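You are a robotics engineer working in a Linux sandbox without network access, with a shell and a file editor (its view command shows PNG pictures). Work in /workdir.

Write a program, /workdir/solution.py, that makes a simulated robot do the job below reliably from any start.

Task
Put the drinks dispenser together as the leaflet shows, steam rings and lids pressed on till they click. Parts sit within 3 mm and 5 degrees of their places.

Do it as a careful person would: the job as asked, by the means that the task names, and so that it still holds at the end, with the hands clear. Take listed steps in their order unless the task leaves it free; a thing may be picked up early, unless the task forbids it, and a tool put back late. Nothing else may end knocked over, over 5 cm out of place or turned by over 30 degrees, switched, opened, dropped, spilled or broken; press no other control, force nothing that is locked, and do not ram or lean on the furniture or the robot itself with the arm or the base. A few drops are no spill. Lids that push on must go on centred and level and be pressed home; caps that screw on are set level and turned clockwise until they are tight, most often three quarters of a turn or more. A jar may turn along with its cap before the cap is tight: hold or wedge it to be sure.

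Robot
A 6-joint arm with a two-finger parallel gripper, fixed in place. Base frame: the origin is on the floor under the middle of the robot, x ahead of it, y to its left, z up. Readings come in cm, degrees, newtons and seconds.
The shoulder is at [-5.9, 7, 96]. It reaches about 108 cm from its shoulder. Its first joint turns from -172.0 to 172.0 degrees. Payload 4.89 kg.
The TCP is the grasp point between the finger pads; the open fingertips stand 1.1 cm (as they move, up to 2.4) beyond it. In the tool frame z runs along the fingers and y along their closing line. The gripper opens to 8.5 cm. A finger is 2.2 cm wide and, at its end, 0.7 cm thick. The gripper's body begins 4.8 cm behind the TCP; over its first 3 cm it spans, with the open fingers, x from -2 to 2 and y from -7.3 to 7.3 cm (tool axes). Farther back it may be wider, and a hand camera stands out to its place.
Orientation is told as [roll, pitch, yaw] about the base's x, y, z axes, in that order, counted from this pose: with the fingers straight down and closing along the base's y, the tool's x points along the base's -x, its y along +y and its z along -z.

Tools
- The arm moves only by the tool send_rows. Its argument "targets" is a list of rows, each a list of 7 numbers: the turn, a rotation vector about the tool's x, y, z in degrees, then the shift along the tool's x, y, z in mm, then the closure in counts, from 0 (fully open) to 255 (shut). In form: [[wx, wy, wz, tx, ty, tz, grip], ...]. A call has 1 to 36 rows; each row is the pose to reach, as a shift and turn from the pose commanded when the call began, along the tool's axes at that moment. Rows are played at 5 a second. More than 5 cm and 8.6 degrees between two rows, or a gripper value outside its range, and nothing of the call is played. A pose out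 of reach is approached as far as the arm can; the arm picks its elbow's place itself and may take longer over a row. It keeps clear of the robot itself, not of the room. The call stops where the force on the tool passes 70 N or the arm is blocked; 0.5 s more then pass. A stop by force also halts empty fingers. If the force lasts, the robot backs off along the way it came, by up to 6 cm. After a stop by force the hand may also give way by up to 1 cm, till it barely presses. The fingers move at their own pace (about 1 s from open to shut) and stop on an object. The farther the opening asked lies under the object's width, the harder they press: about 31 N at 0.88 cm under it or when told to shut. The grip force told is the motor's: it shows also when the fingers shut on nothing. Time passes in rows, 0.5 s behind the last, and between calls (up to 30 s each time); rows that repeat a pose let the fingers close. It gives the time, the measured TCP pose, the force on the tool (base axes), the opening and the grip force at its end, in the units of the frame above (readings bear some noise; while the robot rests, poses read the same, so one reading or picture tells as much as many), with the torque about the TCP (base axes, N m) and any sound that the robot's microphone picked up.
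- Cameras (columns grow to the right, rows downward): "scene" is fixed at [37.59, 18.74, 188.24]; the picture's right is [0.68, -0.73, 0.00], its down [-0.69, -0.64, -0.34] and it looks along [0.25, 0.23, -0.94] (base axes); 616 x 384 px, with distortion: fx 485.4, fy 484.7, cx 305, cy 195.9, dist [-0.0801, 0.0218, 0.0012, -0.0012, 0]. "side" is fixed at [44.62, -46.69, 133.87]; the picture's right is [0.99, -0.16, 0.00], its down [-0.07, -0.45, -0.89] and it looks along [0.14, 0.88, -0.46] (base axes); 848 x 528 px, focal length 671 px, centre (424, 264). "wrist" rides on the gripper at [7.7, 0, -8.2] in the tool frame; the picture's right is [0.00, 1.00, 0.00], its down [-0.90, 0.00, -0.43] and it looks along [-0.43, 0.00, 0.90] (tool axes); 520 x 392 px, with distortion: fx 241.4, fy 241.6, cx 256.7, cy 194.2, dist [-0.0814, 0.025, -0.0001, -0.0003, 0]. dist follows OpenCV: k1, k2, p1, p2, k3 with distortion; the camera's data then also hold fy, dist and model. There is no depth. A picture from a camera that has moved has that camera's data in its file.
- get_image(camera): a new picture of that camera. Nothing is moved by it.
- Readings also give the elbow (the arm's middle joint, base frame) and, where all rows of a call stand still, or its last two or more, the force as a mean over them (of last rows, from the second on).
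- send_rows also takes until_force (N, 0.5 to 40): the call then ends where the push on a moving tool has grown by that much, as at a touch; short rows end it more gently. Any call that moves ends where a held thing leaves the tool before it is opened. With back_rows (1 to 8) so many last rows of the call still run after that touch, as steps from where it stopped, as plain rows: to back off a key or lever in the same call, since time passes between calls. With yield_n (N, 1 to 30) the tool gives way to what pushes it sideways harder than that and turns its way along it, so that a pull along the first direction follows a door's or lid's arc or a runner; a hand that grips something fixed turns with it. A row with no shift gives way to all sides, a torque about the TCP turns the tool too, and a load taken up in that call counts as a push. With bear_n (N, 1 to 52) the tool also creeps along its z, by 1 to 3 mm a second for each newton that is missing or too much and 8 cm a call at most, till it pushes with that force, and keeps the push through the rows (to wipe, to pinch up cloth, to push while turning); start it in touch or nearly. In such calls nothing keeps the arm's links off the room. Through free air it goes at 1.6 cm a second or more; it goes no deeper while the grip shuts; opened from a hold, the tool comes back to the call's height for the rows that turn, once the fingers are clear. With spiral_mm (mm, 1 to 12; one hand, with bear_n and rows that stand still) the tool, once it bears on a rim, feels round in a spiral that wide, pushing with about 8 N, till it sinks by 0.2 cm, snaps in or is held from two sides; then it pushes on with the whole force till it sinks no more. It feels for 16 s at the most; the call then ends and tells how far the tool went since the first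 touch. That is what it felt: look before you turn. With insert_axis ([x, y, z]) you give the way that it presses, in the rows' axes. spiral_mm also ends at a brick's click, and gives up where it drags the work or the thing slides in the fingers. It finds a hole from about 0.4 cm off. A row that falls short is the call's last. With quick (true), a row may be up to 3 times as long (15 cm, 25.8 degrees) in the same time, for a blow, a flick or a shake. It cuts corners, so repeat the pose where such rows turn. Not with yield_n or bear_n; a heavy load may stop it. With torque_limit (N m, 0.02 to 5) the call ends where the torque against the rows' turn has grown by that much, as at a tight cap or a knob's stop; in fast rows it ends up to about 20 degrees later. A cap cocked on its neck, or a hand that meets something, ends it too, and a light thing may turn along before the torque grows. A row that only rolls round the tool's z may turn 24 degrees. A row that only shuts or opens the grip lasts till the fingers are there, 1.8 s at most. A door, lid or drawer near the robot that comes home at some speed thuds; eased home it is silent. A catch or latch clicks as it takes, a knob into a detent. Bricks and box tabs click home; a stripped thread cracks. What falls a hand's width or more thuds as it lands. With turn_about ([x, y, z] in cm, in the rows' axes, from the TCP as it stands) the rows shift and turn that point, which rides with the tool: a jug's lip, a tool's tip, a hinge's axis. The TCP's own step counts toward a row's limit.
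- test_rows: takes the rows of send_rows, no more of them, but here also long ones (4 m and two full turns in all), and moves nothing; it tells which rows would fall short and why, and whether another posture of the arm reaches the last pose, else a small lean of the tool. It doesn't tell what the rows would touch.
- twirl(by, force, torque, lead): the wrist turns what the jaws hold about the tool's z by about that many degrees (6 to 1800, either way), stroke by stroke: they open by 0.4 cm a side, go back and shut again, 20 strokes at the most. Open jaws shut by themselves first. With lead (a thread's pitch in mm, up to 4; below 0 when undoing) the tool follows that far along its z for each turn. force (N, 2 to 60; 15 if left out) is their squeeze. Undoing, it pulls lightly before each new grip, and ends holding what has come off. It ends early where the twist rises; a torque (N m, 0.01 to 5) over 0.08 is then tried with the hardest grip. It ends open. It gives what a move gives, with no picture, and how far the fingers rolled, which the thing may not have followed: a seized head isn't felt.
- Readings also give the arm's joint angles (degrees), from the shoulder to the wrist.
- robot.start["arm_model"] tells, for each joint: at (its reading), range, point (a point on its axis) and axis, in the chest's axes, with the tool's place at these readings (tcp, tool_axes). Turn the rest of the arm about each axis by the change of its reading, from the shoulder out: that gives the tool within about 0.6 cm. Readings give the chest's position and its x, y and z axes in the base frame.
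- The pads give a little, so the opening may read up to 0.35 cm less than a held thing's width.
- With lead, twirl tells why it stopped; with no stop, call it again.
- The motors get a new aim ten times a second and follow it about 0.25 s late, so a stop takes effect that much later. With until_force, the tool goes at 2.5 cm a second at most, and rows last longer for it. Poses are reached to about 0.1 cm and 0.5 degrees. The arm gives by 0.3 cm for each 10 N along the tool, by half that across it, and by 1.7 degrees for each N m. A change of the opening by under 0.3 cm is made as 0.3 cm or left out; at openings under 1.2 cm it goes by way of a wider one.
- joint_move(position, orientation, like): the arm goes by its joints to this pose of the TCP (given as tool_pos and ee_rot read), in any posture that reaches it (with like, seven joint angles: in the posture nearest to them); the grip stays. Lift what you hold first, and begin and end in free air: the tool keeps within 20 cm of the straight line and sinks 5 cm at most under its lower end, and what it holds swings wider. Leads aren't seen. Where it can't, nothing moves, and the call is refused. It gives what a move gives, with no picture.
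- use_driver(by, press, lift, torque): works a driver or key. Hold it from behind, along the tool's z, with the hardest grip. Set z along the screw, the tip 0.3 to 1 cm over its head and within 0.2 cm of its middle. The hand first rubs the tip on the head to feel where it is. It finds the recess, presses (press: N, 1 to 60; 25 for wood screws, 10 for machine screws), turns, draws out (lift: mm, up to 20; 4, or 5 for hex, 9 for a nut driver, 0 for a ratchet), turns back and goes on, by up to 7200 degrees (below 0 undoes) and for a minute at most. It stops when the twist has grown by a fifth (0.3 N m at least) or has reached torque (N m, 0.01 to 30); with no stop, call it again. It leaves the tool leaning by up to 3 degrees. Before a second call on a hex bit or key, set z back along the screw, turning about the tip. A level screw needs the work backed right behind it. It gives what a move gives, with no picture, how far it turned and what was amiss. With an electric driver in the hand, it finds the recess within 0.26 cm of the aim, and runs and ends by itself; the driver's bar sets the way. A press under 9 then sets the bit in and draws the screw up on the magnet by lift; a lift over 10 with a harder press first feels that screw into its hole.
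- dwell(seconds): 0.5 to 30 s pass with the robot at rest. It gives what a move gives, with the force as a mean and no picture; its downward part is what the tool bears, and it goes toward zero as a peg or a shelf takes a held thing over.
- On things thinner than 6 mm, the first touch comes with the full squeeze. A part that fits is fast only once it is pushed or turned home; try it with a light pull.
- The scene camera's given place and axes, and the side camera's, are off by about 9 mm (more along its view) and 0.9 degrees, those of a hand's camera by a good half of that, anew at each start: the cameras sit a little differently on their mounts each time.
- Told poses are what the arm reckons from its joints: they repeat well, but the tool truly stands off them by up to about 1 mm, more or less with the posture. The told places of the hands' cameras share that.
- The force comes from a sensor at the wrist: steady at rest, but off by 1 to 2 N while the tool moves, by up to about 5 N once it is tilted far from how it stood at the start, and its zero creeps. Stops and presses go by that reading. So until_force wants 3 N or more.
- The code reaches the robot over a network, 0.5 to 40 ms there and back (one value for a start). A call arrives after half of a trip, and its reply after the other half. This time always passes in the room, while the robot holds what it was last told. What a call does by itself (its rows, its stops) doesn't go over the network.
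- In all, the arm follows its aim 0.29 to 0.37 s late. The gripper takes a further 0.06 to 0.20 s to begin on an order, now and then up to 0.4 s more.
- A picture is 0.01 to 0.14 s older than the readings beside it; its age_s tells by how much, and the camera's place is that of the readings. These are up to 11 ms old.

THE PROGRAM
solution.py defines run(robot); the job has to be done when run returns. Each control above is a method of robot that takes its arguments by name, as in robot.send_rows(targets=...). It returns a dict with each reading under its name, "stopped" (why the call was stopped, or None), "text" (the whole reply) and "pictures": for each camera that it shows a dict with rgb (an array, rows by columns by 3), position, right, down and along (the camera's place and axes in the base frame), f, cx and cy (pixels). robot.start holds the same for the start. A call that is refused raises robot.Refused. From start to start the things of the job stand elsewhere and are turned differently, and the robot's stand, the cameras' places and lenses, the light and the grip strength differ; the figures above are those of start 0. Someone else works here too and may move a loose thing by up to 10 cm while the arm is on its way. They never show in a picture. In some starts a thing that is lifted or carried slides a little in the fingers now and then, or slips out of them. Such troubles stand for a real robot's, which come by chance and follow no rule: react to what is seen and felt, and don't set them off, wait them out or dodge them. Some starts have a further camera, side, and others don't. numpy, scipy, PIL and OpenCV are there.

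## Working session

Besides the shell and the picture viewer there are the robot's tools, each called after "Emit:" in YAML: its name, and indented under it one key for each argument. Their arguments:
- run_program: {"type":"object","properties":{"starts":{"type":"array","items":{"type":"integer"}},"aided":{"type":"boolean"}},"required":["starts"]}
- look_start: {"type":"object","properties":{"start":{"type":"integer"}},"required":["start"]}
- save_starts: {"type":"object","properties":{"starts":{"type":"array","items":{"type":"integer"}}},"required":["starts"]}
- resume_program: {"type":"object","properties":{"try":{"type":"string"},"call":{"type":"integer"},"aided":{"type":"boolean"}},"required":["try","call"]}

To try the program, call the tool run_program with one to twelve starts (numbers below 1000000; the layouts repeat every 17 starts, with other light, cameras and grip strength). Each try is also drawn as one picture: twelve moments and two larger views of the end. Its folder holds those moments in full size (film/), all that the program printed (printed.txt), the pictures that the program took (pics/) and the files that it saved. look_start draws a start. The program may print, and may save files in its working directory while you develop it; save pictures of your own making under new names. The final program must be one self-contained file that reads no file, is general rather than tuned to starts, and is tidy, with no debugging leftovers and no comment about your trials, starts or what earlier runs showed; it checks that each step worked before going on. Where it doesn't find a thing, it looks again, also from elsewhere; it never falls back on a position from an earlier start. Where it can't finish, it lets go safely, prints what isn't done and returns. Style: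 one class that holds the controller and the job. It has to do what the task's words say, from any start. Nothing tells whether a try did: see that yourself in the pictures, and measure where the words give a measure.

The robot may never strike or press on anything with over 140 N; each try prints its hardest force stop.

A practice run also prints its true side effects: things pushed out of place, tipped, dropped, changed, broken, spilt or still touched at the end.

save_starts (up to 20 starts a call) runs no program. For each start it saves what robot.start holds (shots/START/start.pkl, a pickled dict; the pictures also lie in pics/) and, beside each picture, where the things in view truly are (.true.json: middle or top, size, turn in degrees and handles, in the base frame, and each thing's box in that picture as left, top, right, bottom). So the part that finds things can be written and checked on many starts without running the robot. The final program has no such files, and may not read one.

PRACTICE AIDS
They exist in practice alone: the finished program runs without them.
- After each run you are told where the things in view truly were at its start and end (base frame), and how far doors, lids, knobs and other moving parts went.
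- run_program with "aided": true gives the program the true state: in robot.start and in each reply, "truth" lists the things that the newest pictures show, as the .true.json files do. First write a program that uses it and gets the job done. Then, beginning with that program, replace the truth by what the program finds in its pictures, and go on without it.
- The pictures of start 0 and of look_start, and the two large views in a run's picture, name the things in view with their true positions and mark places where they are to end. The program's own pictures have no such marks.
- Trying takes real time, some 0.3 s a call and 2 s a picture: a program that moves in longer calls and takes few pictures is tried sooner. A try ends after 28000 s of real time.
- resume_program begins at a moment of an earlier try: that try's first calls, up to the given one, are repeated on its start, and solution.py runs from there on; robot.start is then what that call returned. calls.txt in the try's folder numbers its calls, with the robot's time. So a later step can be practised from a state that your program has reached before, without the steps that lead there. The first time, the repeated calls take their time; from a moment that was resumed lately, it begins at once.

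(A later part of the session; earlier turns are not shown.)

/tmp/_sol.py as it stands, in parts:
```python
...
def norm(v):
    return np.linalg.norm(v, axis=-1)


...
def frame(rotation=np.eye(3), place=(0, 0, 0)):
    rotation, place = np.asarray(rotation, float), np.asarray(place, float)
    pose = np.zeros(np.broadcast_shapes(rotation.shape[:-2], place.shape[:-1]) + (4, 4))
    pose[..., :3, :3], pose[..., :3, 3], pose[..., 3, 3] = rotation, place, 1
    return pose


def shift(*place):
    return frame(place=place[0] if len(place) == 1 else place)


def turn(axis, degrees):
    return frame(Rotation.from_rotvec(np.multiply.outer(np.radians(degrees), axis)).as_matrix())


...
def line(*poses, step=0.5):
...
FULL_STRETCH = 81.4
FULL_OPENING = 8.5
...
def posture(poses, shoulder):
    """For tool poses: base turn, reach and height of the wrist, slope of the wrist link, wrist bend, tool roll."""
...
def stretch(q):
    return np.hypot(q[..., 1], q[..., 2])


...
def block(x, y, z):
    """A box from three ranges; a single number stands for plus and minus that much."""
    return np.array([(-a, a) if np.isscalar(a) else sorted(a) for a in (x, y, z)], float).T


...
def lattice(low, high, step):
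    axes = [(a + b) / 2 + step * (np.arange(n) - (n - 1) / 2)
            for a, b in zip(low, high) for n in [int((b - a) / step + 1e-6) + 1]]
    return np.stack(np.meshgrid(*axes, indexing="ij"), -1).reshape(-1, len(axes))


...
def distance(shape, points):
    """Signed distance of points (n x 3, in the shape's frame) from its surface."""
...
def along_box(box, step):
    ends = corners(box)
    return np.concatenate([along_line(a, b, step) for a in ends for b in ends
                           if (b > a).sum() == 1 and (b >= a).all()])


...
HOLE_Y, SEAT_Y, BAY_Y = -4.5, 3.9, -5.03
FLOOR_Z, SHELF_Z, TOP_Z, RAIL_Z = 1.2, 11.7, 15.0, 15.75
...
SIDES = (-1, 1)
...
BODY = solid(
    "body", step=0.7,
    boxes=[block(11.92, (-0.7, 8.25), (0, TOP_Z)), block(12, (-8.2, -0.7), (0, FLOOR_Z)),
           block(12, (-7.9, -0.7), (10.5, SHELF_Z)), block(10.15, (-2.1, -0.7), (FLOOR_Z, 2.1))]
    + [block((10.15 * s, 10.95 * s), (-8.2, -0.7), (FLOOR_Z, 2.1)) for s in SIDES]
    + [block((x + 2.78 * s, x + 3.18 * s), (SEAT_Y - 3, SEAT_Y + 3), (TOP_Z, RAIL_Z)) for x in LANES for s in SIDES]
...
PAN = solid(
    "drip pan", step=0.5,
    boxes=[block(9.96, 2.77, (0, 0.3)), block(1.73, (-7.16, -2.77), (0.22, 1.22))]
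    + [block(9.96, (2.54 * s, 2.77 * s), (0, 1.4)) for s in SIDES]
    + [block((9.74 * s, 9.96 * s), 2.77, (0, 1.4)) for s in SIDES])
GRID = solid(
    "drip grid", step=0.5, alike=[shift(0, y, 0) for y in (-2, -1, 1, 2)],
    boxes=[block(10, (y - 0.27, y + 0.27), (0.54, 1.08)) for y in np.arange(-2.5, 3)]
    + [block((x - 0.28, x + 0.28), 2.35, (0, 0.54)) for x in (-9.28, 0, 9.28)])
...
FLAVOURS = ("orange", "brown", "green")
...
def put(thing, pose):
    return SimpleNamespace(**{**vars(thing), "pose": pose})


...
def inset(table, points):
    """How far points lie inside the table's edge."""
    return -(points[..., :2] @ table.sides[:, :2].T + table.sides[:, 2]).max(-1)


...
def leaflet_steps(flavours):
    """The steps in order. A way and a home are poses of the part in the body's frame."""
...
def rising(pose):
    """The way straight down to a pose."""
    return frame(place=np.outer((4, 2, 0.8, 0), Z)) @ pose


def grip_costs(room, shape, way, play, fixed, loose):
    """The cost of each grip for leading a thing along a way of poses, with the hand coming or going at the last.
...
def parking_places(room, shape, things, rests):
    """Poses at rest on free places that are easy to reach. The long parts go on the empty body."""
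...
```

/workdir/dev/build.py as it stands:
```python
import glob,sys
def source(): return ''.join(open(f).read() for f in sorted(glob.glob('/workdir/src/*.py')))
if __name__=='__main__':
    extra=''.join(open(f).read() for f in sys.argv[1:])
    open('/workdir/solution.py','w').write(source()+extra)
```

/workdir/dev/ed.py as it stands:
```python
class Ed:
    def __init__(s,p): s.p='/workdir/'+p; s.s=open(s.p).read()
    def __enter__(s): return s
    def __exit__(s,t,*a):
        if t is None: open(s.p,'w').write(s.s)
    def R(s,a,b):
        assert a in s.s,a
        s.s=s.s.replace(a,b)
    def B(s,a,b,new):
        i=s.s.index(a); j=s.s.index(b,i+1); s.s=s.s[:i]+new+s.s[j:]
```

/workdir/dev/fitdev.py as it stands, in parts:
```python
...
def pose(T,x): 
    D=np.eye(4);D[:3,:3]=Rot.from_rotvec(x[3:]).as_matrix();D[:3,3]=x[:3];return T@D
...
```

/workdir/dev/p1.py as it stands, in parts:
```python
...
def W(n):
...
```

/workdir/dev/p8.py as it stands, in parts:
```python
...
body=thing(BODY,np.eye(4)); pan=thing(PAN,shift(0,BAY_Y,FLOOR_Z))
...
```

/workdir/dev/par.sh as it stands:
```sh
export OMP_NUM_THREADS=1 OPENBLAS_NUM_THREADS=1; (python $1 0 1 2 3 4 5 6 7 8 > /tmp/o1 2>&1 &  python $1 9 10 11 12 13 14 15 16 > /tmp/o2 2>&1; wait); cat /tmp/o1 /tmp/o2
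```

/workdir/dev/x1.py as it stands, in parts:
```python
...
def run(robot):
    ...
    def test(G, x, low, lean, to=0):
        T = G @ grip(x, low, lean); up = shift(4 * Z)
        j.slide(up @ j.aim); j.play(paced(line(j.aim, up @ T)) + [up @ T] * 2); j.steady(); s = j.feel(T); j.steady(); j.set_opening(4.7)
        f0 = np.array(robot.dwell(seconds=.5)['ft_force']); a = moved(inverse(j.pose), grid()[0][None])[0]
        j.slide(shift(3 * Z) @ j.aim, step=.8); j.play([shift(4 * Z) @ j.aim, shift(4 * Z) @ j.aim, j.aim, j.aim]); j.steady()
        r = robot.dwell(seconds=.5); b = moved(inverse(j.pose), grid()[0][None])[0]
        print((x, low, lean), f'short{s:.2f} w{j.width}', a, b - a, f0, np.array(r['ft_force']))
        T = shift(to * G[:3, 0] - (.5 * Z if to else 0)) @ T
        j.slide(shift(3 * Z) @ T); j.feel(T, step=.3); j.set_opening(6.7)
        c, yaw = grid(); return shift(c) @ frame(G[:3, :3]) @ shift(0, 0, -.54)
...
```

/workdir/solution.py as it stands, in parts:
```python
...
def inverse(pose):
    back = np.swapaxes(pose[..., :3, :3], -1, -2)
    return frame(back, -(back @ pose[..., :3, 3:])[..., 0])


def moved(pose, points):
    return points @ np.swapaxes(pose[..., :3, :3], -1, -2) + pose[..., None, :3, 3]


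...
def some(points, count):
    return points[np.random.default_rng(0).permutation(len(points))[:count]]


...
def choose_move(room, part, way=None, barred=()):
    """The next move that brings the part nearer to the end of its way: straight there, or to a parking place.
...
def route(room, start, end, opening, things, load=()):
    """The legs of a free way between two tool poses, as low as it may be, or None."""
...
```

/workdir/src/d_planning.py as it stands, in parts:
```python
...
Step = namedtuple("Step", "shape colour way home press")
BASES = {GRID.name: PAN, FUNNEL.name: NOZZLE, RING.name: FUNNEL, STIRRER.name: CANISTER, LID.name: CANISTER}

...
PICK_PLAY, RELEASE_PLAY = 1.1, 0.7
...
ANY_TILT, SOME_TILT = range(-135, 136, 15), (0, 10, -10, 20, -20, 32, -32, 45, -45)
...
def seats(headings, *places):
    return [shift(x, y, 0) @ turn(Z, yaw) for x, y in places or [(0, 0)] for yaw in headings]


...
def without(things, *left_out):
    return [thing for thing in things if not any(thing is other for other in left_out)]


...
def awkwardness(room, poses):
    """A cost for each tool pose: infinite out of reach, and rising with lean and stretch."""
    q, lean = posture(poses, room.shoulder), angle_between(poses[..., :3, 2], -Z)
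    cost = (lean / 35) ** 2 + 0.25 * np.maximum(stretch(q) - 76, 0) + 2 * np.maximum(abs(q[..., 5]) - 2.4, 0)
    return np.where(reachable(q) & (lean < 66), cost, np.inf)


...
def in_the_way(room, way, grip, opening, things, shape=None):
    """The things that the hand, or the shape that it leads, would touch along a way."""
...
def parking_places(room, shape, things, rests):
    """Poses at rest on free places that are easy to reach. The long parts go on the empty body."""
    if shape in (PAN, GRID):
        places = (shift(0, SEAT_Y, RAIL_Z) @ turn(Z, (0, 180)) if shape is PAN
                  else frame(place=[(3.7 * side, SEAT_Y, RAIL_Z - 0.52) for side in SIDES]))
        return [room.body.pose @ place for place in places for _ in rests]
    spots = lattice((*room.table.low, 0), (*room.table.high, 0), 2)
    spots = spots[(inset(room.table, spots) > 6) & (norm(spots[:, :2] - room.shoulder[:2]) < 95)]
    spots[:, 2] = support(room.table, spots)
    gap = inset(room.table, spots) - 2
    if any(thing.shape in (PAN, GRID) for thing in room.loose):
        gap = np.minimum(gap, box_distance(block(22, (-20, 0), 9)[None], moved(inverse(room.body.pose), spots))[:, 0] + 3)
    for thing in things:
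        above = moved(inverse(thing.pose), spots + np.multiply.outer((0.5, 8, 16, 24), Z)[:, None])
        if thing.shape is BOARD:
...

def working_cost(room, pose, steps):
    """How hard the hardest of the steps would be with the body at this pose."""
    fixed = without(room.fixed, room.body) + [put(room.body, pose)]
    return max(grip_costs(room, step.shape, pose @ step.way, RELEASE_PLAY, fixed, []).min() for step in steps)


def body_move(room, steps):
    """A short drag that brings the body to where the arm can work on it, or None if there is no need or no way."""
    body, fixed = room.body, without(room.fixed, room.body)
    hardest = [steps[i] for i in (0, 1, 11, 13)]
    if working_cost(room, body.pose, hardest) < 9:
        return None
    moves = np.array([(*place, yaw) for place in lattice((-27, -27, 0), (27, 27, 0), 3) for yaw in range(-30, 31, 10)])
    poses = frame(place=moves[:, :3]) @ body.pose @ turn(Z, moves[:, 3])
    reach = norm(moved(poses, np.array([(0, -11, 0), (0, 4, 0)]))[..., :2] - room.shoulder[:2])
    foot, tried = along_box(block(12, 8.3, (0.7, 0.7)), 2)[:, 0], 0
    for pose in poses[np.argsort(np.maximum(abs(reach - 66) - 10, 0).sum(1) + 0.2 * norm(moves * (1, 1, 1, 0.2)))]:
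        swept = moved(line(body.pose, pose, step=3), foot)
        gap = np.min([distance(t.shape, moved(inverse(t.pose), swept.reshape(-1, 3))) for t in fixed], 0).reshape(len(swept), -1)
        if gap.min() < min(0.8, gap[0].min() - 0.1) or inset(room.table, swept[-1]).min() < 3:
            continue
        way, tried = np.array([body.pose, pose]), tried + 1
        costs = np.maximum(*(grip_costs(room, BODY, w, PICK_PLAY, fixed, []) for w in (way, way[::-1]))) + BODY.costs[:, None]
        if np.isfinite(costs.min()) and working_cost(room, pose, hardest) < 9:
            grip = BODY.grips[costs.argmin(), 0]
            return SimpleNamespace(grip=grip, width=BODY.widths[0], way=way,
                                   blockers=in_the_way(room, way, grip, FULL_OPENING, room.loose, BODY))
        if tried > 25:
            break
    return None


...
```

Emit:
resume_program:
  try: "014_start14"
  call: 173
  aided: true

```text
start 14: the program crashed; ended at 280 s after 1 calls; force stops 0; side effects: none; picture: runs/017_start14/film.png
truly, at the start (base frame, cm): drinks dispenser body middle [57.6, 50.3, 81.9], turned -51.0 degrees; drip pan middle [81.9, 30.3, 75.7], turned -45.0 degrees; drip grid middle [73.7, 23.5, 75.5], turned -45.0 degrees; red nozzle middle [69.4, 38.7, 76.6], turned -120.0 degrees; mixing funnel middle [62.5, 25.0, 76.7], turned -45.0 degrees; orange canister middle [44.5, 65.1, 78.3], turned -45.0 degrees; powder stirrer middle [24.0, 80.0, 76.8], turned 141.0 degrees; red nozzle middle [89.8, 16.8, 75.6], turned -122.0 degrees; mixing funnel middle [68.9, 18.7, 76.7], turned -45.0 degrees; cocoa canister middle [38.2, 71.4, 78.3], turned -45.0 degrees; powder stirrer middle [28.2, 62.4, 77.8], turned -137.0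 degrees; red nozzle middle [74.9, 11.1, 76.6], turned 48.0 degrees; mixing funnel middle [81.6, 8.6, 75.7], turned -107.0 degrees; tea canister middle [31.8, 77.8, 78.3], turned -45.0 degrees; powder stirrer middle [40.8, 36.8, 76.8], turned 64.0 degrees; steam ring middle [57.7, 20.2, 75.7], turned -45.0 degrees
truly, at the end (base frame, cm): drinks dispenser body middle [57.6, 50.3, 81.9], turned -51.0 degrees; drip pan middle [52.1, 45.7, 75.9], turned -51.0 degrees; drip grid middle [53.0, 46.5, 86.2], turned -51.0 degrees; red nozzle middle [69.4, 38.7, 76.6], turned -120.0 degrees; mixing funnel middle [62.5, 25.0, 76.7], turned -45.0 degrees; orange canister middle [44.5, 65.1, 78.3], turned -45.0 degrees; powder stirrer middle [24.0, 80.0, 76.8], turned 141.0 degrees; red nozzle middle [89.8, 16.8, 75.6], turned -122.0 degrees; mixing funnel middle [69.4, 14.8, 76.7], turned -44.0 degrees; cocoa canister middle [38.2, 71.4, 78.3], turned -45.0 degrees; powder stirrer middle [28.2, 62.4, 77.8], turned -137.0 degrees; red nozzle middle [74.9, 11.1, 76.6], turned 48.0 degrees; mixing funnel middle [81.6, 8.6, 75.7], turned -107.0 degrees; tea canister middle [31.8, 77.8, 78.3], turned -45.0 degrees; powder stirrer middle [40.8, 36.8, 76.8], turned 64.0 degrees; steam ring middle [57.7, 20.2, 75.7], turned -45.0 degrees
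Traceback (most recent call last):
  File "solution.py", line 1709, in run
    c, yaw = grid(); G = shift(c) @ turn(Z, yaw) @ shift(0, 0, -.54)
             ~~~~^^
  File "solution.py", line 1708, in grid
    return np.array(g['centre']), [v for k, v in g.items() if 'turn' in k][0]
                                  ~~~~~~~~~~~~~~~~~~~~~~~~~~~~~~~~~~~~~~~~^^^
IndexError: list index out of range
```

```bash
cd /workdir; sed -i "s/\[v for k, v in g.items() if 'turn' in k\]\[0\]/g['yaw']/; s/ - (.5 \* Z if to else 0))/)/; s/to=4.5/to=7.5/" dev/x1.py; python dev/build.py dev/x1.py
```

```text
(no output)
```

Emit:
resume_program:
  try: "014_start14"
  call: 173
  aided: true

```text
start 14: the program ran to its end; ended at 441 s after 133 calls; force stops 0; side effects: none; picture: runs/018_start14/film.png
truly, at the start (base frame, cm): drinks dispenser body middle [57.6, 50.3, 81.9], turned -51.0 degrees; drip pan middle [81.9, 30.3, 75.7], turned -45.0 degrees; drip grid middle [73.7, 23.5, 75.5], turned -45.0 degrees; red nozzle middle [69.4, 38.7, 76.6], turned -120.0 degrees; mixing funnel middle [62.5, 25.0, 76.7], turned -45.0 degrees; orange canister middle [44.5, 65.1, 78.3], turned -45.0 degrees; powder stirrer middle [24.0, 80.0, 76.8], turned 141.0 degrees; red nozzle middle [89.8, 16.8, 75.6], turned -122.0 degrees; mixing funnel middle [68.9, 18.7, 76.7], turned -45.0 degrees; cocoa canister middle [38.2, 71.4, 78.3], turned -45.0 degrees; powder stirrer middle [28.2, 62.4, 77.8], turned -137.0 degrees; red nozzle middle [74.9, 11.1, 76.6], turned 48.0 degrees; mixing funnel middle [81.6, 8.6, 75.7], turned -107.0 degrees; tea canister middle [31.8, 77.8, 78.3], turned -45.0 degrees; powder stirrer middle [40.8, 36.8, 76.8], turned 64.0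 degrees; steam ring middle [57.7, 20.2, 75.7], turned -45.0 degrees
truly, at the end (base frame, cm): drinks dispenser body middle [57.6, 50.3, 81.9], turned -51.0 degrees; drip pan middle [52.1, 45.7, 75.9], turned -51.0 degrees; drip grid middle [57.8, 41.1, 86.2], turned -51.0 degrees; red nozzle middle [69.4, 38.7, 76.6], turned -120.0 degrees; mixing funnel middle [62.5, 25.0, 76.7], turned -45.0 degrees; orange canister middle [44.5, 65.1, 78.3], turned -45.0 degrees; powder stirrer middle [24.0, 80.0, 76.8], turned 141.0 degrees; red nozzle middle [89.8, 16.8, 75.6], turned -122.0 degrees; mixing funnel middle [69.4, 14.8, 76.7], turned -44.0 degrees; cocoa canister middle [38.2, 71.4, 78.3], turned -45.0 degrees; powder stirrer middle [28.2, 62.4, 77.8], turned -137.0 degrees; red nozzle middle [74.9, 11.1, 76.6], turned 48.0 degrees; mixing funnel middle [81.6, 8.6, 75.7], turned -107.0 degrees; tea canister middle [31.8, 77.8, 78.3], turned -45.0 degrees; powder stirrer middle [40.8, 36.8, 76.8], turned 64.0 degrees; steam ring middle [57.7, 20.2, 75.7], turned -45.0 degrees
[53.  46.5 86.2] -51.0 [[ 0.06 -5.97 11.66]]
(8.6, 0.2, 52) short0.05 w5.59 [4.49 0.03 8.62] [ 0.03 -0.01 -0.03] [ 1.4 -2.   0.3] [ 1.3 -1.5 -1.5]
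(7.3, 0.2, 56) short0.42 w5.59 [ 2.84 -0.05  8.12] [-1.13  0.04  0.63] [ 2.1 -2.2  3.6] [ 1.2 -1.6 -0.9]
(6, 0.2, 60) short1.15 w4.73 [ 1.11 -0.09  7.51] [-2.6   0.03  1.5 ] [ 1.6 -1.6 -0.6] [ 1.4 -2.  -0.6]
(6, 0.08, 60) short1.29 w4.73 [1.13 0.02 7.55] [-2.58  0.01  1.51] [ 1.4 -1.9 -0.6] [ 1.5 -1.7 -0.8]
(4, 0.2, 0) short0.06 w5.59 [3.94 0.12 1.54] [ 0.01 -0.08  0.02] [-0.3 -0.5  0.4] [-0.3  0.5 -1.2]
(4, 0.2, 0) short0.06 w5.59 [4.03 0.02 1.66] [-0.07 -0.05  0.04] [-0.5 -0.4 -0.1] [-0.7  0.  -1.1]
[57.8  40.9  85.66]
(8.6, -0.55, 52) short0.06 w5.59 [5.06 0.01 8.24] [ 0.08  0.05 -0.04] [ 1.3 -1.5 -0.9] [ 1.  -1.3 -1.8]
(6, -0.55, 60) short0.03 w5.59 [2.81 0.1  6.65] [-0.02 -0.03 -0.03] [ 1.3 -2.  -0.1] [ 1.5 -1.9 -2.3]
```

```bash
cd /workdir/dev; python - <<'E'
from ed import Ed
with Ed('src/d_planning.py') as e:
    e.R("[(0, -9.5, 3), (0, -2.1, 2.5), (0, -2.1, 1.4)]","[(0, -9.5, 2.6), (0, -3, 2.3), (0, -3, 1.4)]")
    e.R("(5.6, seats([0], (8.6, 0)), (-0.55,), (50, 56, 62), 0), (5.6, seats([0], (-8.6, 0)), (-0.55,), (-50,), 3),\n           (5.6, seats([0], (0, 0), (4, 0), (-4, 0)), (0.2,), SOME_TILT, 0.5))",
        "(5.6, seats([0], (6.8, 0), (7.8, 0)), (-0.55,), (52, 57, 62), 0),\n           (5.6, seats([0], (0, 0), (3, 0), (-3, 0)), (0.2,), SOME_TILT, 0.5))")
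    e.R("frame(place=[(3.7 * side, SEAT_Y, RAIL_Z - 0.52) for side in SIDES]))","frame(place=[(7.5 * side, -6, SHELF_Z) for side in SIDES]))")
E
bash par.sh p1.py
```

```text
0 22s work3 gri:16(l0>l0)P72;6(l52>l52)push1 sti:[lid1P75;]9(l33>l60)
1 24s work3 gri:16(l0>l0)P73;6(l52>l52)push1 noz:13(l14s78>l14)P82;5
2 21s work4 pan:[nozz0P62;]3 gri:16(l0>l0)P77;7(l52>l52)push2 can:7(l15>l15)P70;1
3 17s workinf BODY[ 0.  0. 10.]l0 gri:FAILpush1
4 49s workinf BODY[ 2.04 -2.2  10.  ]l0 pan:[cani1P90;][lid0P82;][stir1P89;]3 gri:17(l0>l0)P67;8(l52>l52)push1 noz:18(l46s80>l44)P75;5 noz:12(l14>l14)P76;5 sti:14(l13>l15)P76;5
5 18s work4 gri:16(l0>l0)P71;7(l52>l52)NOROUTEpush1 noz:7(l16s79>l60)
6 29s workinf[stir0P76;] BODY[ 2.64 -1.42  0.  ]l0 pan:[cani0P75;]2 gri:18(l0>l0)P66;8(l52>l52)push1 noz:19(l60>l44)P68;5
7 27s work3 gri:16(l0>l0)P72;7(l52>l52)push1 noz:15(l23>l1)P67;5
8 17s work3 gri:15(l0>l0)P67;6(l52>l52)push1 fun:4
9 24s work5 gri:17(l0>l0)P64;8(l52>l52)push1 noz:17(l21>l14)P74;5
10 16s work3 gri:16(l0>l0)P73;7(l52>l52)push1
11 19s work3 pan:[stir0P85;]2 gri:15(l0>l0)P61;6(l52>l52)push1
12 16s work3 gri:15(l0>l0)P63;6(l52>l52)push1 noz:5
13 15s work3 gri:16(l0>l0)P72;6(l52>l52)push1
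14 18s work3 gri:15(l0>l0)P66;6(l52>l52)push1
15 20s workinf[lid1P76;] BODY[  5.22  16.15 -20.  ]l10 pan:11(l10>l10)P67;3 gri:17(l0>l0)P78;8(l52>l52)NOROUTEpush2 can:6
16 25s work3 gri:16(l0>l0)P67;7(l52>l52)push1 noz:18(l29s79>l29)P76;5
```

```bash
cd /workdir/dev; cat > p9.py <<'E'
from p1 import *
for n,mv in ((3,(0,0,10)),(5,(0,0,0)),(15,(5.22,16.15,-20)),(4,(2,-2.2,10)),(9,(0,0,0))):
    R,K=W(n); body=K[0]; S=leaflet_steps(FLAVOURS); body.pose=body.pose@shift(mv[0],mv[1],0)@turn(Z,mv[2]); print(n,pp(body.pose))
    for name,way,play in [('final',body.pose@S[1].way,.7)]+[('stage',rising(p),1.1) for p in parking_places(R,GRID,[],[1])]:
        c=grip_costs(R,GRID,way,play,R.fixed,[]); print('  ',name,c[:6].T.round(1).tolist(),c[6:].min().round(1))
    way=body.pose@S[1].way
    for s in (0,1):
        T=way[0]@GRID.grips[3,s]; q=posture(T,R.shoulder); print('   q',q[1:3].round(0),np.degrees(q[3:]).round(0),stretch(q).round(0))
E
python p9.py
```

```text
3 [  56.3    42.46   73.96   -0.03    0.   -121.06]
   final [[4.8, 4.2, 4.5, 4.1, 3.8, 4.4], [inf, inf, inf, inf, inf, inf]] inf
   stage [[inf, inf, inf, inf, inf, inf], [inf, inf, inf, inf, inf, inf]] 1.5
   stage [[inf, inf, inf, inf, inf, inf], [inf, inf, inf, inf, inf, inf]] 1.5
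   q [26. -9.] [ 47.  64. 158.] 27.0
   q [83.  6.] [-51. 100.  -8.] 83.0
5 [ 57.15  41.58  73.97  -0.02   0.   139.34]
   final [[inf, inf, inf, inf, inf, inf], [4.9, 4.5, inf, 4.3, 4.3, inf]] inf
   stage [[inf, inf, inf, inf, inf, inf], [3.5, inf, inf, 3.5, inf, inf]] 1.5
   stage [[2.4, 2.8, 3.3, 2.3, 2.7, 3.1], [inf, inf, inf, inf, inf, inf]] 1.5
   q [70. -1.] [ -2. 142. -87.] 70.0
   q [80.  4.] [-36.  50.  41.] 80.0
15 [ 57.59  49.07  74.01  -0.04  -0.01 132.91]
   final [[4.9, inf, inf, 4.3, 5.3, inf], [5.0, 4.6, inf, 4.5, 4.4, inf]] inf
   stage [[inf, inf, inf, inf, inf, inf], [3.1, 3.8, 4.5, 3.0, 3.7, inf]] 1.5
   stage [[2.8, 3.5, 4.2, 2.8, 3.5, 4.2], [inf, inf, inf, inf, inf, inf]] 1.5
   q [80.  0.] [-12. 141. -74.] 80.0
   q [80.  3.] [-29.  45.  52.] 80.0
4 [  58.81   53.67   74.05   -0.04    0.04 -122.93]
   final [[5.2, inf, inf, 4.5, 4.2, inf], [inf, inf, inf, inf, inf, inf]] inf
   stage [[inf, inf, inf, inf, inf, inf], [inf, inf, inf, inf, inf, inf]] 1.5
   stage [[3.2, 3.6, 4.2, 3.0, 3.4, 4.0], [inf, inf, inf, inf, inf, inf]] 1.5
   q [38. -9.] [ 51.  76. 169.] 39.0
   q [94.  6.] [-52.  96.  -5.] 95.0
9 [  58.21   50.07   73.94   -0.04    0.   -125.04]
   final [[5.2, inf, inf, 4.5, inf, inf], [inf, inf, inf, inf, inf, inf]] inf
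   stage [[inf, inf, inf, inf, inf, inf], [inf, inf, inf, inf, inf, inf]] 1.5
   stage [[3.1, 3.6, 4.1, 2.9, 3.4, 3.9], [inf, inf, inf, inf, inf, inf]] 1.5
   q [ 35. -10.] [ 51.  76. 169.] 36.0
   q [92.  6.] [-52.  96.  -5.] 92.0
```

```bash
cd /workdir/dev; python - <<'E'
from ed import Ed
with Ed('src/d_planning.py') as e:
    e.R('''    cost = (lean / 35) ** 2 + 0.25 * np.maximum(stretch(q) - 76, 0) + 2 * np.maximum(abs(q[..., 5]) - 2.4, 0)
''','''    cost = ((lean / 35) ** 2 + np.interp(stretch(q), (76, 80, FULL_STRETCH), (0, 1, 4))
            + np.interp(np.degrees(abs(q[..., 5])), (138, 160, 170), (0, 0.8, 5)))
''')
    e.R('''rising with lean and stretch."""''','''rising with lean, stretch and roll."""''')
    e.B('''    if shape in (PAN, GRID):
        places''','''    spots = lattice''','''    if shape.name in STAGES:
        return [room.body.pose @ place for place in STAGES[shape.name] for _ in rests]
''')
    e.R('''BASES = {''','''STAGES = {PAN.name: shift(0, SEAT_Y, RAIL_Z) @ turn(Z, (0, 180)), GRID.name: frame(place=[(7.5 * s, -6, SHELF_Z) for s in SIDES])}
BASES = {''')
    e.B('def working_cost(','def body_move(','''def working_cost(room, pose, steps):
    """How hard the hardest of the steps would be with the body at this pose."""
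    fixed, worst = without(room.fixed, room.body) + [put(room.body, pose)], 0
    for step in steps:
        way = pose @ np.concatenate([[shift(0, 0, max(18 - step.way[0, 2, 3], 0)) @ step.way[0]], step.way])
        costs = grip_costs(room, step.shape, way, RELEASE_PLAY, fixed, []).min(1)
        if step.shape is GRID:
            staged = [grip_costs(room, GRID, rising(place), PICK_PLAY, fixed, []).min(1) for place in pose @ STAGES[GRID.name]]
            costs = np.maximum(costs, np.min(staged, 0))
        worst = max(worst, costs.min())
        if worst == np.inf:
            break
    return worst


''')
    e.R("if working_cost(room, body.pose, hardest) < 9:","if working_cost(room, body.pose, hardest) < 8:")
    e.R("working_cost(room, pose, hardest) < 9:","working_cost(room, pose, hardest) < 6:")
E
bash par.sh p1.py
```

```text
0 21s work4 gri:16(l0>l0)P72;6(l52>l52)push1 sti:[lid1P75;]9(l33>l60)
1 23s work4 gri:16(l0>l0)P73;6(l52>l52)push1 noz:13(l14s78>l14)P82;5
2 21s work4 pan:[nozz0P62;]3 gri:16(l0>l0)P77;7(l52>l52)push2 can:7(l15>l15)P70;1
3 24s workinf BODY[-2.26 -1.97 10.  ]l0 pan:[stir0P76;]2 gri:18(l0>l0)P59;[cani0P71;]9(l52>l52)push1
4 51s workinf[nozz5P90;] BODY[ 0.15  4.24 10.  ]l0 gri:18(l0>l0)P69;9(l52>l52)push1 noz:18(l46s80>l44)P81;5 noz:12(l14>l14)P82;5 can:4 sti:14(l13>l15)P77;5
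5 17s work8 gri:16(l0>l0)P71;7(l52>l52)NOROUTEpush1 noz:8(l16s79>l60)
6 29s workinf[stir0P76;] BODY[  2.64  -1.42 -10.  ]l0 pan:[cani0P75;]2 gri:17(l0>l0)P67;8(l52>l52)push1 noz:20(l60>l44)P68;5
7 24s work4 gri:16(l0>l0)P72;7(l52>l52)push1 noz:15(l23>l1)P67;5
8 15s work4 gri:15(l0>l0)P67;6(l52>l52)push1 fun:4
9 27s work8 BODY[ 0.  0. 10.]l0 gri:16(l0>l0)P63;[stir0P75;]7(l52>l52)push1 noz:15(l14>l14)P74;5
10 15s work4 gri:16(l0>l0)P73;7(l52>l52)push1
11 19s work4 pan:[stir0P85;]2 gri:15(l0>l0)P61;6(l52>l52)push1
12 17s work4 gri:15(l0>l0)P63;6(l52>l52)push1 noz:5
13 15s work4 gri:16(l0>l0)P72;6(l52>l52)push1
14 18s work4 gri:15(l0>l0)P66;6(l52>l52)push1
15 19s workinf pan:FAIL gri:FAILpushinf rin:4 can:6(l15>l15)P71;1 can:7(l45s81>l45) can:7(l30>l30)P71;0
16 25s work4 gri:16(l0>l0)P67;7(l52>l52)push1 noz:19(l29s79>l29)P76;5
```

```bash
cd /workdir/dev; cat > p9.py <<'E'
from p1 import *
import p1
R,K=W(5); body=K[0]; S=leaflet_steps(FLAVOURS); g=[t for t in R.loose if t.shape is GRID][0]
pan=[t for t in R.loose if t.shape is PAN][0]; pan.pose=body.pose@S[0].home
m=choose_move(R,g,body.pose@S[1].way); g.pose=m.way[-1]; print(pp(inverse(body.pose)@g.pose))
m=choose_move(R,g,body.pose@S[1].way); a,b=rising(g.pose)[0]@m.grip,m.way[0]@m.grip
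for T in (a,b): q=posture(T,R.shoulder); print(pp(inverse(body.pose)@T),np.degrees(q[0]).round(0),q[1:3].round(0),np.degrees(q[3:]).round(0),stretch(q).round(1))
import solution
G=route.__globals__; old=G['clearance']
def cl(room,P,o,things,load=()):
    r=old(room,P,o,things,load); i=r.argmin(); w=min(things,key=lambda t:old(room,P[i:i+1],o,[t],load)[0]); print(f'{r.min():.1f}@{i}/{len(r)}{w.shape.name[:4]}{old(room,P[i:i+1],o,[w])[0]:.1f}',end=' '); return r
G['clearance']=cl
route(R,a,b,5.6,without(K,g),moved(inverse(m.grip),some(GRID.rim,120)))
G['clearance']=old
print()
R,K=W(15); old=G['working_cost']
def wc(room,pose,steps):
    r=[round(float(old(room,pose,[s])),1) for s in steps]; print(pp(inverse(room.body.pose)@pose)[[0,1,5]].round(0),r); return max(r)
G['working_cost']=wc; body_move(R,S)
E
python p9.py
```

```text
[  7.5  -6.   11.7   0.    0.  180. ]
[ 16.2   -6.    17.26 180.   -52.   180.  ] 57.0 [64. 12.] [-10. 141. -77.] 64.7
[ -8.7  -14.53   5.36 180.   -52.     0.  ] 14.0 [80.  4.] [-36.  50.  41.] 79.7
-4.4@9/57body-0.7 -4.5@11/59body-0.9 -4.5@15/65body0.0 -4.0@20/72body2.3 -0.8@27/80body2.5 -0.5@84/89body-0.5 -0.6@95/100body-0.6 -0.8@109/114body-0.8 -5.2@31/72body-5.2 -4.8@46/73body-4.8 -3.3@34/75body-2.9 -1.3@76/80body-1.3 -1.1@81/86body-1.1 -1.0@89/94body-1.0 -0.7@99/104body-0.7 -0.8@110/115body-0.8 -4.4@25/64body-0.9 -4.5@29/66body-1.1 -4.5@18/69body0.9 -3.4@31/76body2.5 -0.3@79/84body-0.3 -0.5@88/93body-0.5 -0.6@99/104body-0.6 -0.8@112/117body-0.8 -5.2@48/78body-5.2 -4.5@51/79body-4.5 -3.1@44/80body-3.1 -1.3@80/84body-1.3 -1.1@84/89body-1.1 -1.1@92/97body-1.1 -0.7@102/107body-0.7 -0.8@114/119body-0.8 
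[0. 0. 0.] [inf, inf, 0.2, 0.0]
[  5.  16. -20.] [5.8, 6.2, 0.0, 0.0]
[ 4. 12. 20.] [inf, 3.5, 0.0, 0.0]
[  7.  13. -20.] [inf, inf, 0.0, 0.0]
[  3.  15. -20.] [inf, inf, 0.0, 0.0]
[ 4. 12. 10.] [inf, 3.5, 0.0, 0.0]
[ 4. 12.  0.] [inf, 4.3, 0.0, 0.0]
[  4.  12. -10.] [inf, inf, 0.0, 0.0]
[  4.  12. -30.] [inf, 6.6, 0.0, 0.0]
[  4.  12. -20.] [inf, inf, 0.0, 0.0]
[ 3.  8. 30.] [inf, 3.7, 0.2, 0.0]
[  5.   9. -20.] [inf, inf, 0.0, 0.0]
[  1.  11. -20.] [inf, inf, 0.0, 0.0]
[ 3.  8. 20.] [inf, 3.5, 0.0, 0.0]
[ 3.  8. 10.] [inf, 3.5, 0.0, 0.0]
[3. 8. 0.] [inf, 5.1, 0.0, 0.0]
[  3.   8. -10.] [inf, inf, 0.0, 0.0]
[  3.   8. -20.] [inf, inf, 0.0, 0.0]
[  3.   8. -30.] [inf, inf, 0.0, 0.0]
[  4.   5. -20.] [inf, inf, 0.0, 0.0]
[ -0.   7. -20.] [inf, inf, 0.0, 0.0]
[ 1.  4. 30.] [inf, 3.7, 0.2, 0.0]
[ 1.  4. 20.] [inf, 3.5, 0.2, 0.0]
[ 1.  4. 10.] [inf, 4.3, 0.2, 0.0]
[1. 4. 0.] [inf, inf, 0.1, 0.0]
[  1.   4. -10.] [inf, inf, 0.0, 0.0]
[  1.   4. -20.] [inf, inf, 0.0, 0.0]
```

```bash
cd /workdir/dev; python - <<'E'
from ed import Ed
with Ed('src/d_planning.py') as e:
    e.B('def body_move(','def route(','''def body_move(room, steps):
    """A short drag that brings the body to where the arm can work on it, or None if there is no need or no way."""
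    body, fixed = room.body, without(room.fixed, room.body)
    hardest = [steps[i] for i in (0, 1, 11, 13)]
    least, move, tried = working_cost(room, body.pose, hardest) - 1, None, 0
    moves = np.array([(*place, yaw) for place in lattice((-27, -27, 0), (27, 27, 0), 3) for yaw in range(-30, 31, 10)])
    poses = frame(place=moves[:, :3]) @ body.pose @ turn(Z, moves[:, 3])
    reach = norm(moved(poses, np.array([(0, -13, 0), (0, 4, 0)]))[..., :2] - room.shoulder[:2])
    foot = along_box(block(12, 8.3, (0.7, 0.7)), 2)[:, 0]
    for pose in poses[np.argsort(np.maximum(abs(reach - 66) - 10, 0).sum(1) + 0.2 * norm(moves * (1, 1, 1, 0.2)))]:
        if least < 5.5 or tried > (25 if move else 80):
            break
        swept = moved(line(body.pose, pose, step=3), foot)
        gap = np.min([distance(t.shape, moved(inverse(t.pose), swept.reshape(-1, 3))) for t in fixed], 0).reshape(len(swept), -1)
        if gap.min() < min(0.8, gap[0].min() - 0.1) or inset(room.table, swept[-1]).min() < 3:
            continue
        way, cost, tried = np.array([body.pose, pose]), working_cost(room, pose, hardest), tried + 1
        if cost < least:
            costs = np.maximum(*(grip_costs(room, BODY, w, PICK_PLAY, fixed, []) for w in (way, way[::-1]))) + BODY.costs[:, None]
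            if np.isfinite(costs.min()):
                least, grip = cost, BODY.grips[costs.argmin(), 0]
                move = SimpleNamespace(grip=grip, width=BODY.widths[0], way=way,
                                       blockers=in_the_way(room, way, grip, FULL_OPENING, room.loose, BODY))
    return move


''')
E
export OMP_NUM_THREADS=1 OPENBLAS_NUM_THREADS=1; (python p1.py 5 3 9 > /tmp/o1 & python p1.py 15 4 6 > /tmp/o2; wait); cat /tmp/o1 /tmp/o2
```

```text
5 19s work8 BODY[0.32 4.23 0.  ]l0 gri:15(l0>l0)P67;6(l52>l52)push1 noz:7(l16s79>l60)
3 23s workinf BODY[-4.23  0.29 10.  ]l0 gri:16(l0>l0)P61;[cani0P71;]7(l52>l52)push1
9 24s work8 BODY[ 0.  0. 10.]l0 gri:16(l0>l0)P63;[stir0P75;]7(l52>l52)push1 noz:15(l14>l14)P74;5
15 21s workinf[lid1P76;] BODY[  5.22  16.15 -20.  ]l10 pan:11(l10>l10)P67;3 gri:17(l0>l0)P78;8(l52>l52)NOROUTEpush2 can:4 can:7(l45s81>l45) can:6
4 42s workinf BODY[ 0.  0. 20.]l0 gri:16(l0>l0)P68;[stir0P82;]7(l52>l52)push1 noz:19(l46s80>l44)P76;6 noz:14(l29>l29)P76;5 can:4 sti:14(l13>l15)P76;5
6 28s workinf[stir0P76;] BODY[  5.28  -2.84 -10.  ]l0 pan:[cani0P75;]2 gri:17(l0>l0)P65;8(l52>l52)push1 noz:20(l60>l44)P74;5
```

```bash
cd /workdir/dev; python - <<'E'
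from ed import Ed
with Ed('src/d_planning.py') as e:
    e.R("(0, 14), (0, 4, 8, 13, 18, 24, 31, 39)):","(0, 14, -2), (0, 4, 8, 13, 18, 24, 31, 39)):")
    e.R("stretch(ends[[0, 3]]).clip(79) ** 2","stretch(ends[[0, 3]]).clip(79 - min(draw_in, 0)) ** 2")
E
export OMP_NUM_THREADS=1 OPENBLAS_NUM_THREADS=1; python p1.py 15; cd ..; python dev/build.py dev/trace.py; echo '{"stop":20,"errors":4,"keep":0,"verbose":0}' > dev/cfg.json
```

```text
15 22s workinf[lid1P76;] BODY[  5.22  16.15 -20.  ]l10 pan:11(l10>l10)P67;3 gri:17(l0>l0)P78;8(l52>l52)NOROUTEpush2 can:4 can:7(l45s81>l45) can:6
```

Emit:
run_program:
  starts: [16,14]
  aided: true

```text
start 16: the program ran to its end; ended at 939 s after 451 calls; force stops 0; side effects: machine mixer0 is still touched; machine ring0 is still touched; picture: runs/019_start16/film.png
truly, at the start (base frame, cm): drinks dispenser body middle [65.6, 43.0, 81.9], turned -45.0 degrees; drip pan middle [92.5, 26.7, 75.7], turned -45.0 degrees; drip grid middle [84.3, 19.9, 75.5], turned -45.0 degrees; red nozzle middle [81.3, 39.1, 75.2], turned -140.0 degrees; mixing funnel middle [73.1, 21.5, 76.7], turned -45.0 degrees; orange canister middle [55.2, 61.5, 78.3], turned -45.0 degrees; powder stirrer middle [32.7, 67.0, 77.8], turned -148.0 degrees; red nozzle middle [96.0, 8.6, 75.6], turned 66.0 degrees; mixing funnel middle [79.5, 15.1, 76.7], turned -45.0 degrees; cocoa canister middle [48.8, 67.9, 78.3], turned -45.0 degrees; powder stirrer middle [40.9, 60.0, 77.8], turned -45.0 degrees; red nozzle middle [103.4, 16.8, 75.6], turned 46.0 degrees; mixing funnel middle [85.8, 8.8, 76.7], turned -45.0 degrees; tea canister middle [42.4, 74.2, 78.3], turned -45.0 degrees; powder stirrer middle [44.6, 47.0,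 77.8], turned -111.0 degrees; steam ring middle [68.3, 16.7, 75.7], turned -45.0 degrees
truly, at the end (base frame, cm): drinks dispenser body middle [65.6, 43.0, 81.9], turned -45.0 degrees; drip pan middle [60.4, 37.8, 75.9], turned -45.0 degrees; drip grid middle [62.0, 39.3, 76.5], turned 135.0 degrees; red nozzle middle [68.0, 34.3, 85.1], turned 0.0 degrees; mixing funnel middle [56.9, 45.2, 90.0], turned 13.0 degrees; orange canister middle [55.2, 61.5, 78.3], turned -45.0 degrees; powder stirrer middle [32.7, 67.0, 77.8], turned -148.0 degrees; red nozzle middle [56.9, 45.4, 85.1], turned -107.0 degrees; mixing funnel middle [62.5, 39.8, 87.4], turned -14.0 degrees; cocoa canister middle [48.8, 67.9, 78.3], turned -45.0 degrees; powder stirrer middle [40.9, 60.0, 77.8], turned -45.0 degrees; red nozzle middle [62.5, 39.9, 85.1], turned 74.0 degrees; mixing funnel middle [68.0, 34.2, 87.4], turned -26.0 degrees; tea canister middle [42.4, 74.2, 78.3], turned -45.0 degrees; powder stirrer middle [44.6, 47.0, 77.8], turned -111.0 degrees; steam ring middle [57.0, 45.2, 91.9], turned 147.0 degrees
ABORT
t939 real1737 2:part not found; 4:part not found; 4:the part slipped out; 8:the part didn't go in; 8:the part didn't go in

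start 14: the program ran to its end; ended at 586 s after 276 calls; force stops 0; side effects: machine ring0 is still touched; picture: runs/019_start14/film.png
truly, at the start (base frame, cm): drinks dispenser body middle [57.6, 50.3, 81.9], turned -51.0 degrees; drip pan middle [81.9, 30.3, 75.7], turned -45.0 degrees; drip grid middle [73.7, 23.5, 75.5], turned -45.0 degrees; red nozzle middle [69.4, 38.7, 76.6], turned -120.0 degrees; mixing funnel middle [62.5, 25.0, 76.7], turned -45.0 degrees; orange canister middle [44.5, 65.1, 78.3], turned -45.0 degrees; powder stirrer middle [24.0, 80.0, 76.8], turned 141.0 degrees; red nozzle middle [89.8, 16.8, 75.6], turned -122.0 degrees; mixing funnel middle [68.9, 18.7, 76.7], turned -45.0 degrees; cocoa canister middle [38.2, 71.4, 78.3], turned -45.0 degrees; powder stirrer middle [28.2, 62.4, 77.8], turned -137.0 degrees; red nozzle middle [74.9, 11.1, 76.6], turned 48.0 degrees; mixing funnel middle [81.6, 8.6, 75.7], turned -107.0 degrees; tea canister middle [31.8, 77.8, 78.3], turned -45.0 degrees; powder stirrer middle [40.8, 36.8, 76.8], turned 64.0 degrees; steam ring middle [57.7, 20.2, 75.7], turned -45.0 degrees
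truly, at the end (base frame, cm): drinks dispenser body middle [57.6, 50.3, 81.9], turned -51.0 degrees; drip pan middle [51.9, 45.7, 75.9], turned -51.0 degrees; drip grid middle [53.6, 47.1, 76.5], turned -51.0 degrees; red nozzle middle [49.3, 53.6, 85.1], turned -56.0 degrees; mixing funnel middle [49.4, 53.6, 87.4], turned 3.0 degrees; orange canister middle [44.5, 65.1, 78.3], turned -45.0 degrees; powder stirrer middle [24.0, 80.0, 76.8], turned 141.0 degrees; red nozzle middle [59.1, 41.4, 85.1], turned -97.0 degrees; mixing funnel middle [54.2, 47.5, 87.4], turned -20.0 degrees; cocoa canister middle [38.2, 71.4, 78.3], turned -45.0 degrees; powder stirrer middle [28.2, 62.4, 77.8], turned -137.0 degrees; red nozzle middle [54.2, 47.5, 85.1], turned 81.0 degrees; mixing funnel middle [59.0, 41.4, 87.4], turned -58.0 degrees; tea canister middle [31.8, 77.8, 78.3], turned -45.0 degrees; powder stirrer middle [40.8, 36.8, 76.8], turned 64.0 degrees; steam ring middle [75.0, 15.8, 83.6], turned 55.0 degrees
ABORT
t586 real1247 8:the part didn't go in; 8:stopped on the way; 8:stopped on the way; 8:stopped on the way; 8:stopped on the way
```

```bash
cd /workdir; cat > dev/lg.sh <<'E'
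# usage: lg.sh RUN from_step_pattern nlines
grep -v " refit .* [2-9] m" runs/$1/log.txt | sed 's/joints allow[^|]*| //' | grep -A$3 -m1 "== step $2 " | cut -c1-${4:-230}
E
bash dev/lg.sh 019_start14 8 42 330; echo; bash dev/lg.sh 019_start16 8 40 330
```

```text
 418.6 c211 == step 8 steam ring real783
 418.6 c211 grasp ring blue final=True cost2.4 w5.2 lean0 phi0 st44
 426.8 c215  refit ring 1 m0.54 flat [-0.02  0.04  0.  ] true[ 0.06 -0.08  0.09] #27
 431.5 c217  steady 0.05/0.53 -> 0.12/0.39
 433.8 c218  width 5.12
 440.8 c222  body 1 [-0.04 -0.03 -0.01  0.  ] m0.54 e5.8
 440.8 c222  hold ring m0.47 w5.12 [-0.02 -0.01  0.  ] [-0.    0.02 -0.  ] true[ 0.09 -0.03 -0.02] #28
 440.8 c222  seat [ 0.04 -0.01  0.  ]
 443.9 c225    > {'until_force': 5} stopped in row 7: touch [0.5 0.3 0.1]
 445.8 c225  feel short 0.34 [ 0.05 -0.05 -0.33]
 445.8 c226    > {'bear_n': 34} mean force: [0.09, -0.31, 7.25] | the tool went since the first touch: [0.24, -0.2, 0.0] [0.3 0.7 7.9]
 463.1 c226  lead_in False tool-way [0.25 0.03 0.2 ]
 465.7 c228  feel short 0.39 [0.01 0.09 0.38]
 466.8 c230  body 1 [-0.02  0.   -0.01 -0.04] m0.54 e5.8
 466.8 c230  hold ring m0.49 w5.12 [-0.01 -0.    0.  ] [ 0.    0.02 -0.  ] true[ 0.06 -0.06 -0.02] #29
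 466.8 c230  seat [0.07 0.   0.  ]
 469.8 c233    > {'until_force': 5} stopped in row 7: touch [0.2 0.2 0.5]
 472.0 c233  feel short 0.33 [-0.02 -0.04 -0.33]
 472.0 c234    > {'bear_n': 34} mean force: [-0.65, 0.02, 7.35] | the tool went since the first touch: [0.22, -0.14, 0.0] [0.  2.  7.1]
 489.2 c234  lead_in False tool-way [0.23 0.12 0.21]
 491.9 c236  feel short 0.38 [-0.04  0.12  0.36]
 493.0 c238  body 1 [-0.03  0.01 -0.   -0.03] m0.51 e5.2
 493.0 c238  hold ring m0.49 w5.12 [-0.03 -0.01  0.  ] [-0.    0.03 -0.  ] true[ 0.13 -0.11  0.01] #30
 493.0 c238  seat [0.07 0.   0.  ]
 495.1 c240    > {'until_force': 5} stopped in row 7: touch [-0.3 -0.1 -0.5]
 496.9 c240  feel short 0.53 [ 0.    0.01 -0.53]
 496.9 c241    > {'bear_n': 34} mean force: [-0.65, 0.02, 7.34] | the tool went since the first touch: [0.16, 0.22, 0.0] [-3.3  0.4  7.3]
 514.3 c241  lead_in False tool-way [-0.08  0.26  0.19]
 517.0 c243  feel short 0.32 [-0.13  0.1   0.27]
 517.0 c243 !! the part didn't go in
 523.8 c247  body 1 [ 0.09 -0.01 -0.    0.03] m0.62 e9.9
 534.9 c250 == step 8 steam ring real1150
 538.1 c252 !! stopped on the way
 544.4 c256  body 2 [0.03 0.03 0.01 0.07] m0.58 e13.2
 550.7 c258 == step 8 steam ring real1179
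 554.0 c260 !! stopped on the way
 560.3 c264  body 2 [0.   0.02 0.   0.02] m0.59 e13.9
 566.6 c266 == step 8 steam ring real1208
 569.9 c268 !! stopped on the way
 576.2 c272  body 2 [-0.01 -0.01  0.02 -0.02] m0.58 e13.4
 582.5 c274 == step 8 steam ring real1241
 585.7 c276 !! stopped on the way

 733.3 c373 == step 8 steam ring real1244
 733.3 c373 grasp ring blue final=True cost2.4 w5.2 lean0 phi0 st53
 740.1 c377  refit ring 1 m0.77 flat [ 0.09  0.   -0.  ] true[-0.1   0.07  0.01] #48
 747.1 c380  width 5.11
 753.9 c383  steady 0.19/0.24 -> 0.08/0.30
 753.9 c384  body 1 [ 0.01 -0.   -0.   -0.03] m0.62 e9.7
 753.9 c384  hold ring m0.46 w5.11 [-0.01 -0.01  0.  ] [-0.01  0.03 -0.  ] true[-0.09  0.01 -0.  ] #49
 753.9 c384  seat [ 0.08 -0.02  0.  ]
 759.2 c387  feel short 0.18 [-0.04  0.   -0.17]
 759.2 c388    > {'bear_n': 34} mean force: [-1.18, 0.67, 7.46] | the tool went since the first touch: [-0.12, 0.3, -0.01] [-3.  -1.5  8.2]
 776.5 c388  lead_in False tool-way [-0.27  0.15  0.05]
 779.2 c390  feel short 0.44 [-0.12 -0.02  0.43]
 780.3 c392  body 1 [-0.01  0.02  0.01 -0.  ] m0.64 e10.0
 780.3 c392  hold ring m0.45 w5.11 [-0.02  0.   -0.  ] [0.   0.03 0.  ] true[-0.13  0.01  0.05] #50
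 780.3 c392  seat [ 0.05 -0.02  0.  ]
 785.6 c395  feel short 0.17 [ 0.01  0.03 -0.17]
 785.6 c396    > {'bear_n': 34} mean force: [-0.85, 0.87, 7.36] | the tool went since the first touch: [0.19, -0.16, 0.01] [-1.   3.9  7.7]
 802.9 c396  lead_in False tool-way [0.29 0.01 0.06]
 805.7 c398  feel short 0.41 [0.04 0.05 0.4 ]
 806.8 c400  body 1 [ 0.01 -0.03  0.01  0.  ] m0.60 e9.2
 806.8 c400  hold ring m0.37 w5.08 [ 0.07 -0.    0.01] [ 0.   -0.03 -0.  ] true[-0.25  0.07  0.17] #51
 806.8 c400  seat [ 0.15 -0.05  0.  ]
 812.1 c404    > {'bear_n': 34} mean force: [0.04, 0.86, 7.4] | the tool went since the first touch: [0.16, 0.29, -0.04] [-3.   0.1  8. ]
 829.4 c404  lead_in False tool-way [-0.08  0.33 -0.09]
 832.1 c406  feel short 0.38 [-0.09  0.07  0.36]
 832.1 c406 !! the part didn't go in
 838.2 c410  body 2 [-0.03  0.03 -0.02  0.  ] m0.69 e18.3
 845.0 c412  feel short 0.47 [-0.32 -0.12  0.33]
 848.3 c414 == step 8 steam ring real1492
 855.9 c419  refit ring 1 m0.50 tilt1 [ 0.13 -0.06 -0.01] true[-0.07 -0.02 -0.45] #52
 855.9 c419  located ring m0.72 [76.98 22.81 75.69] tilt0 true[-0.08 -0.01  0.01]
 855.9 c419 grasp ring blue final=True cost2.4 w5.2 lean0 phi0 st64
 861.5 c422  steady 0.41/1.01 -> 0.09/0.31
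 861.5 c423  refit ring 1 m0.59 flat [-0.01  0.   -0.  ] true[-0.07 -0.01  0.01] #53
 868.5 c426  width 5.11
 876.0 c430  body 1 [-0.01  0.02  0.02  0.05] m0.69 e9.2
 876.0 c430  hold ring m0.51 w5.11 [0.03 0.   0.  ] [ 0.    0.01 -0.  ] true[-0.02 -0.03 -0.03] #54
 876.0 c430  seat [ 0.15 -0.06  0.  ]
 879.2 c433    > {'until_force': 5} stopped in row 7: touch [-0.8 -0.1  0.2]
 881.2 c433  feel short 0.51 [ 0.06  0.08 -0.5 ]
 881.2 c434    > {'bear_n': 34} mean force: [-1.62, -0.66, 10.38] | the tool went since the first touch: [0.08, 0.07, -0.6] | stopped in row 5: it sank and bears again, or is held from two sides [-1.1 -0.3  1.3]
```

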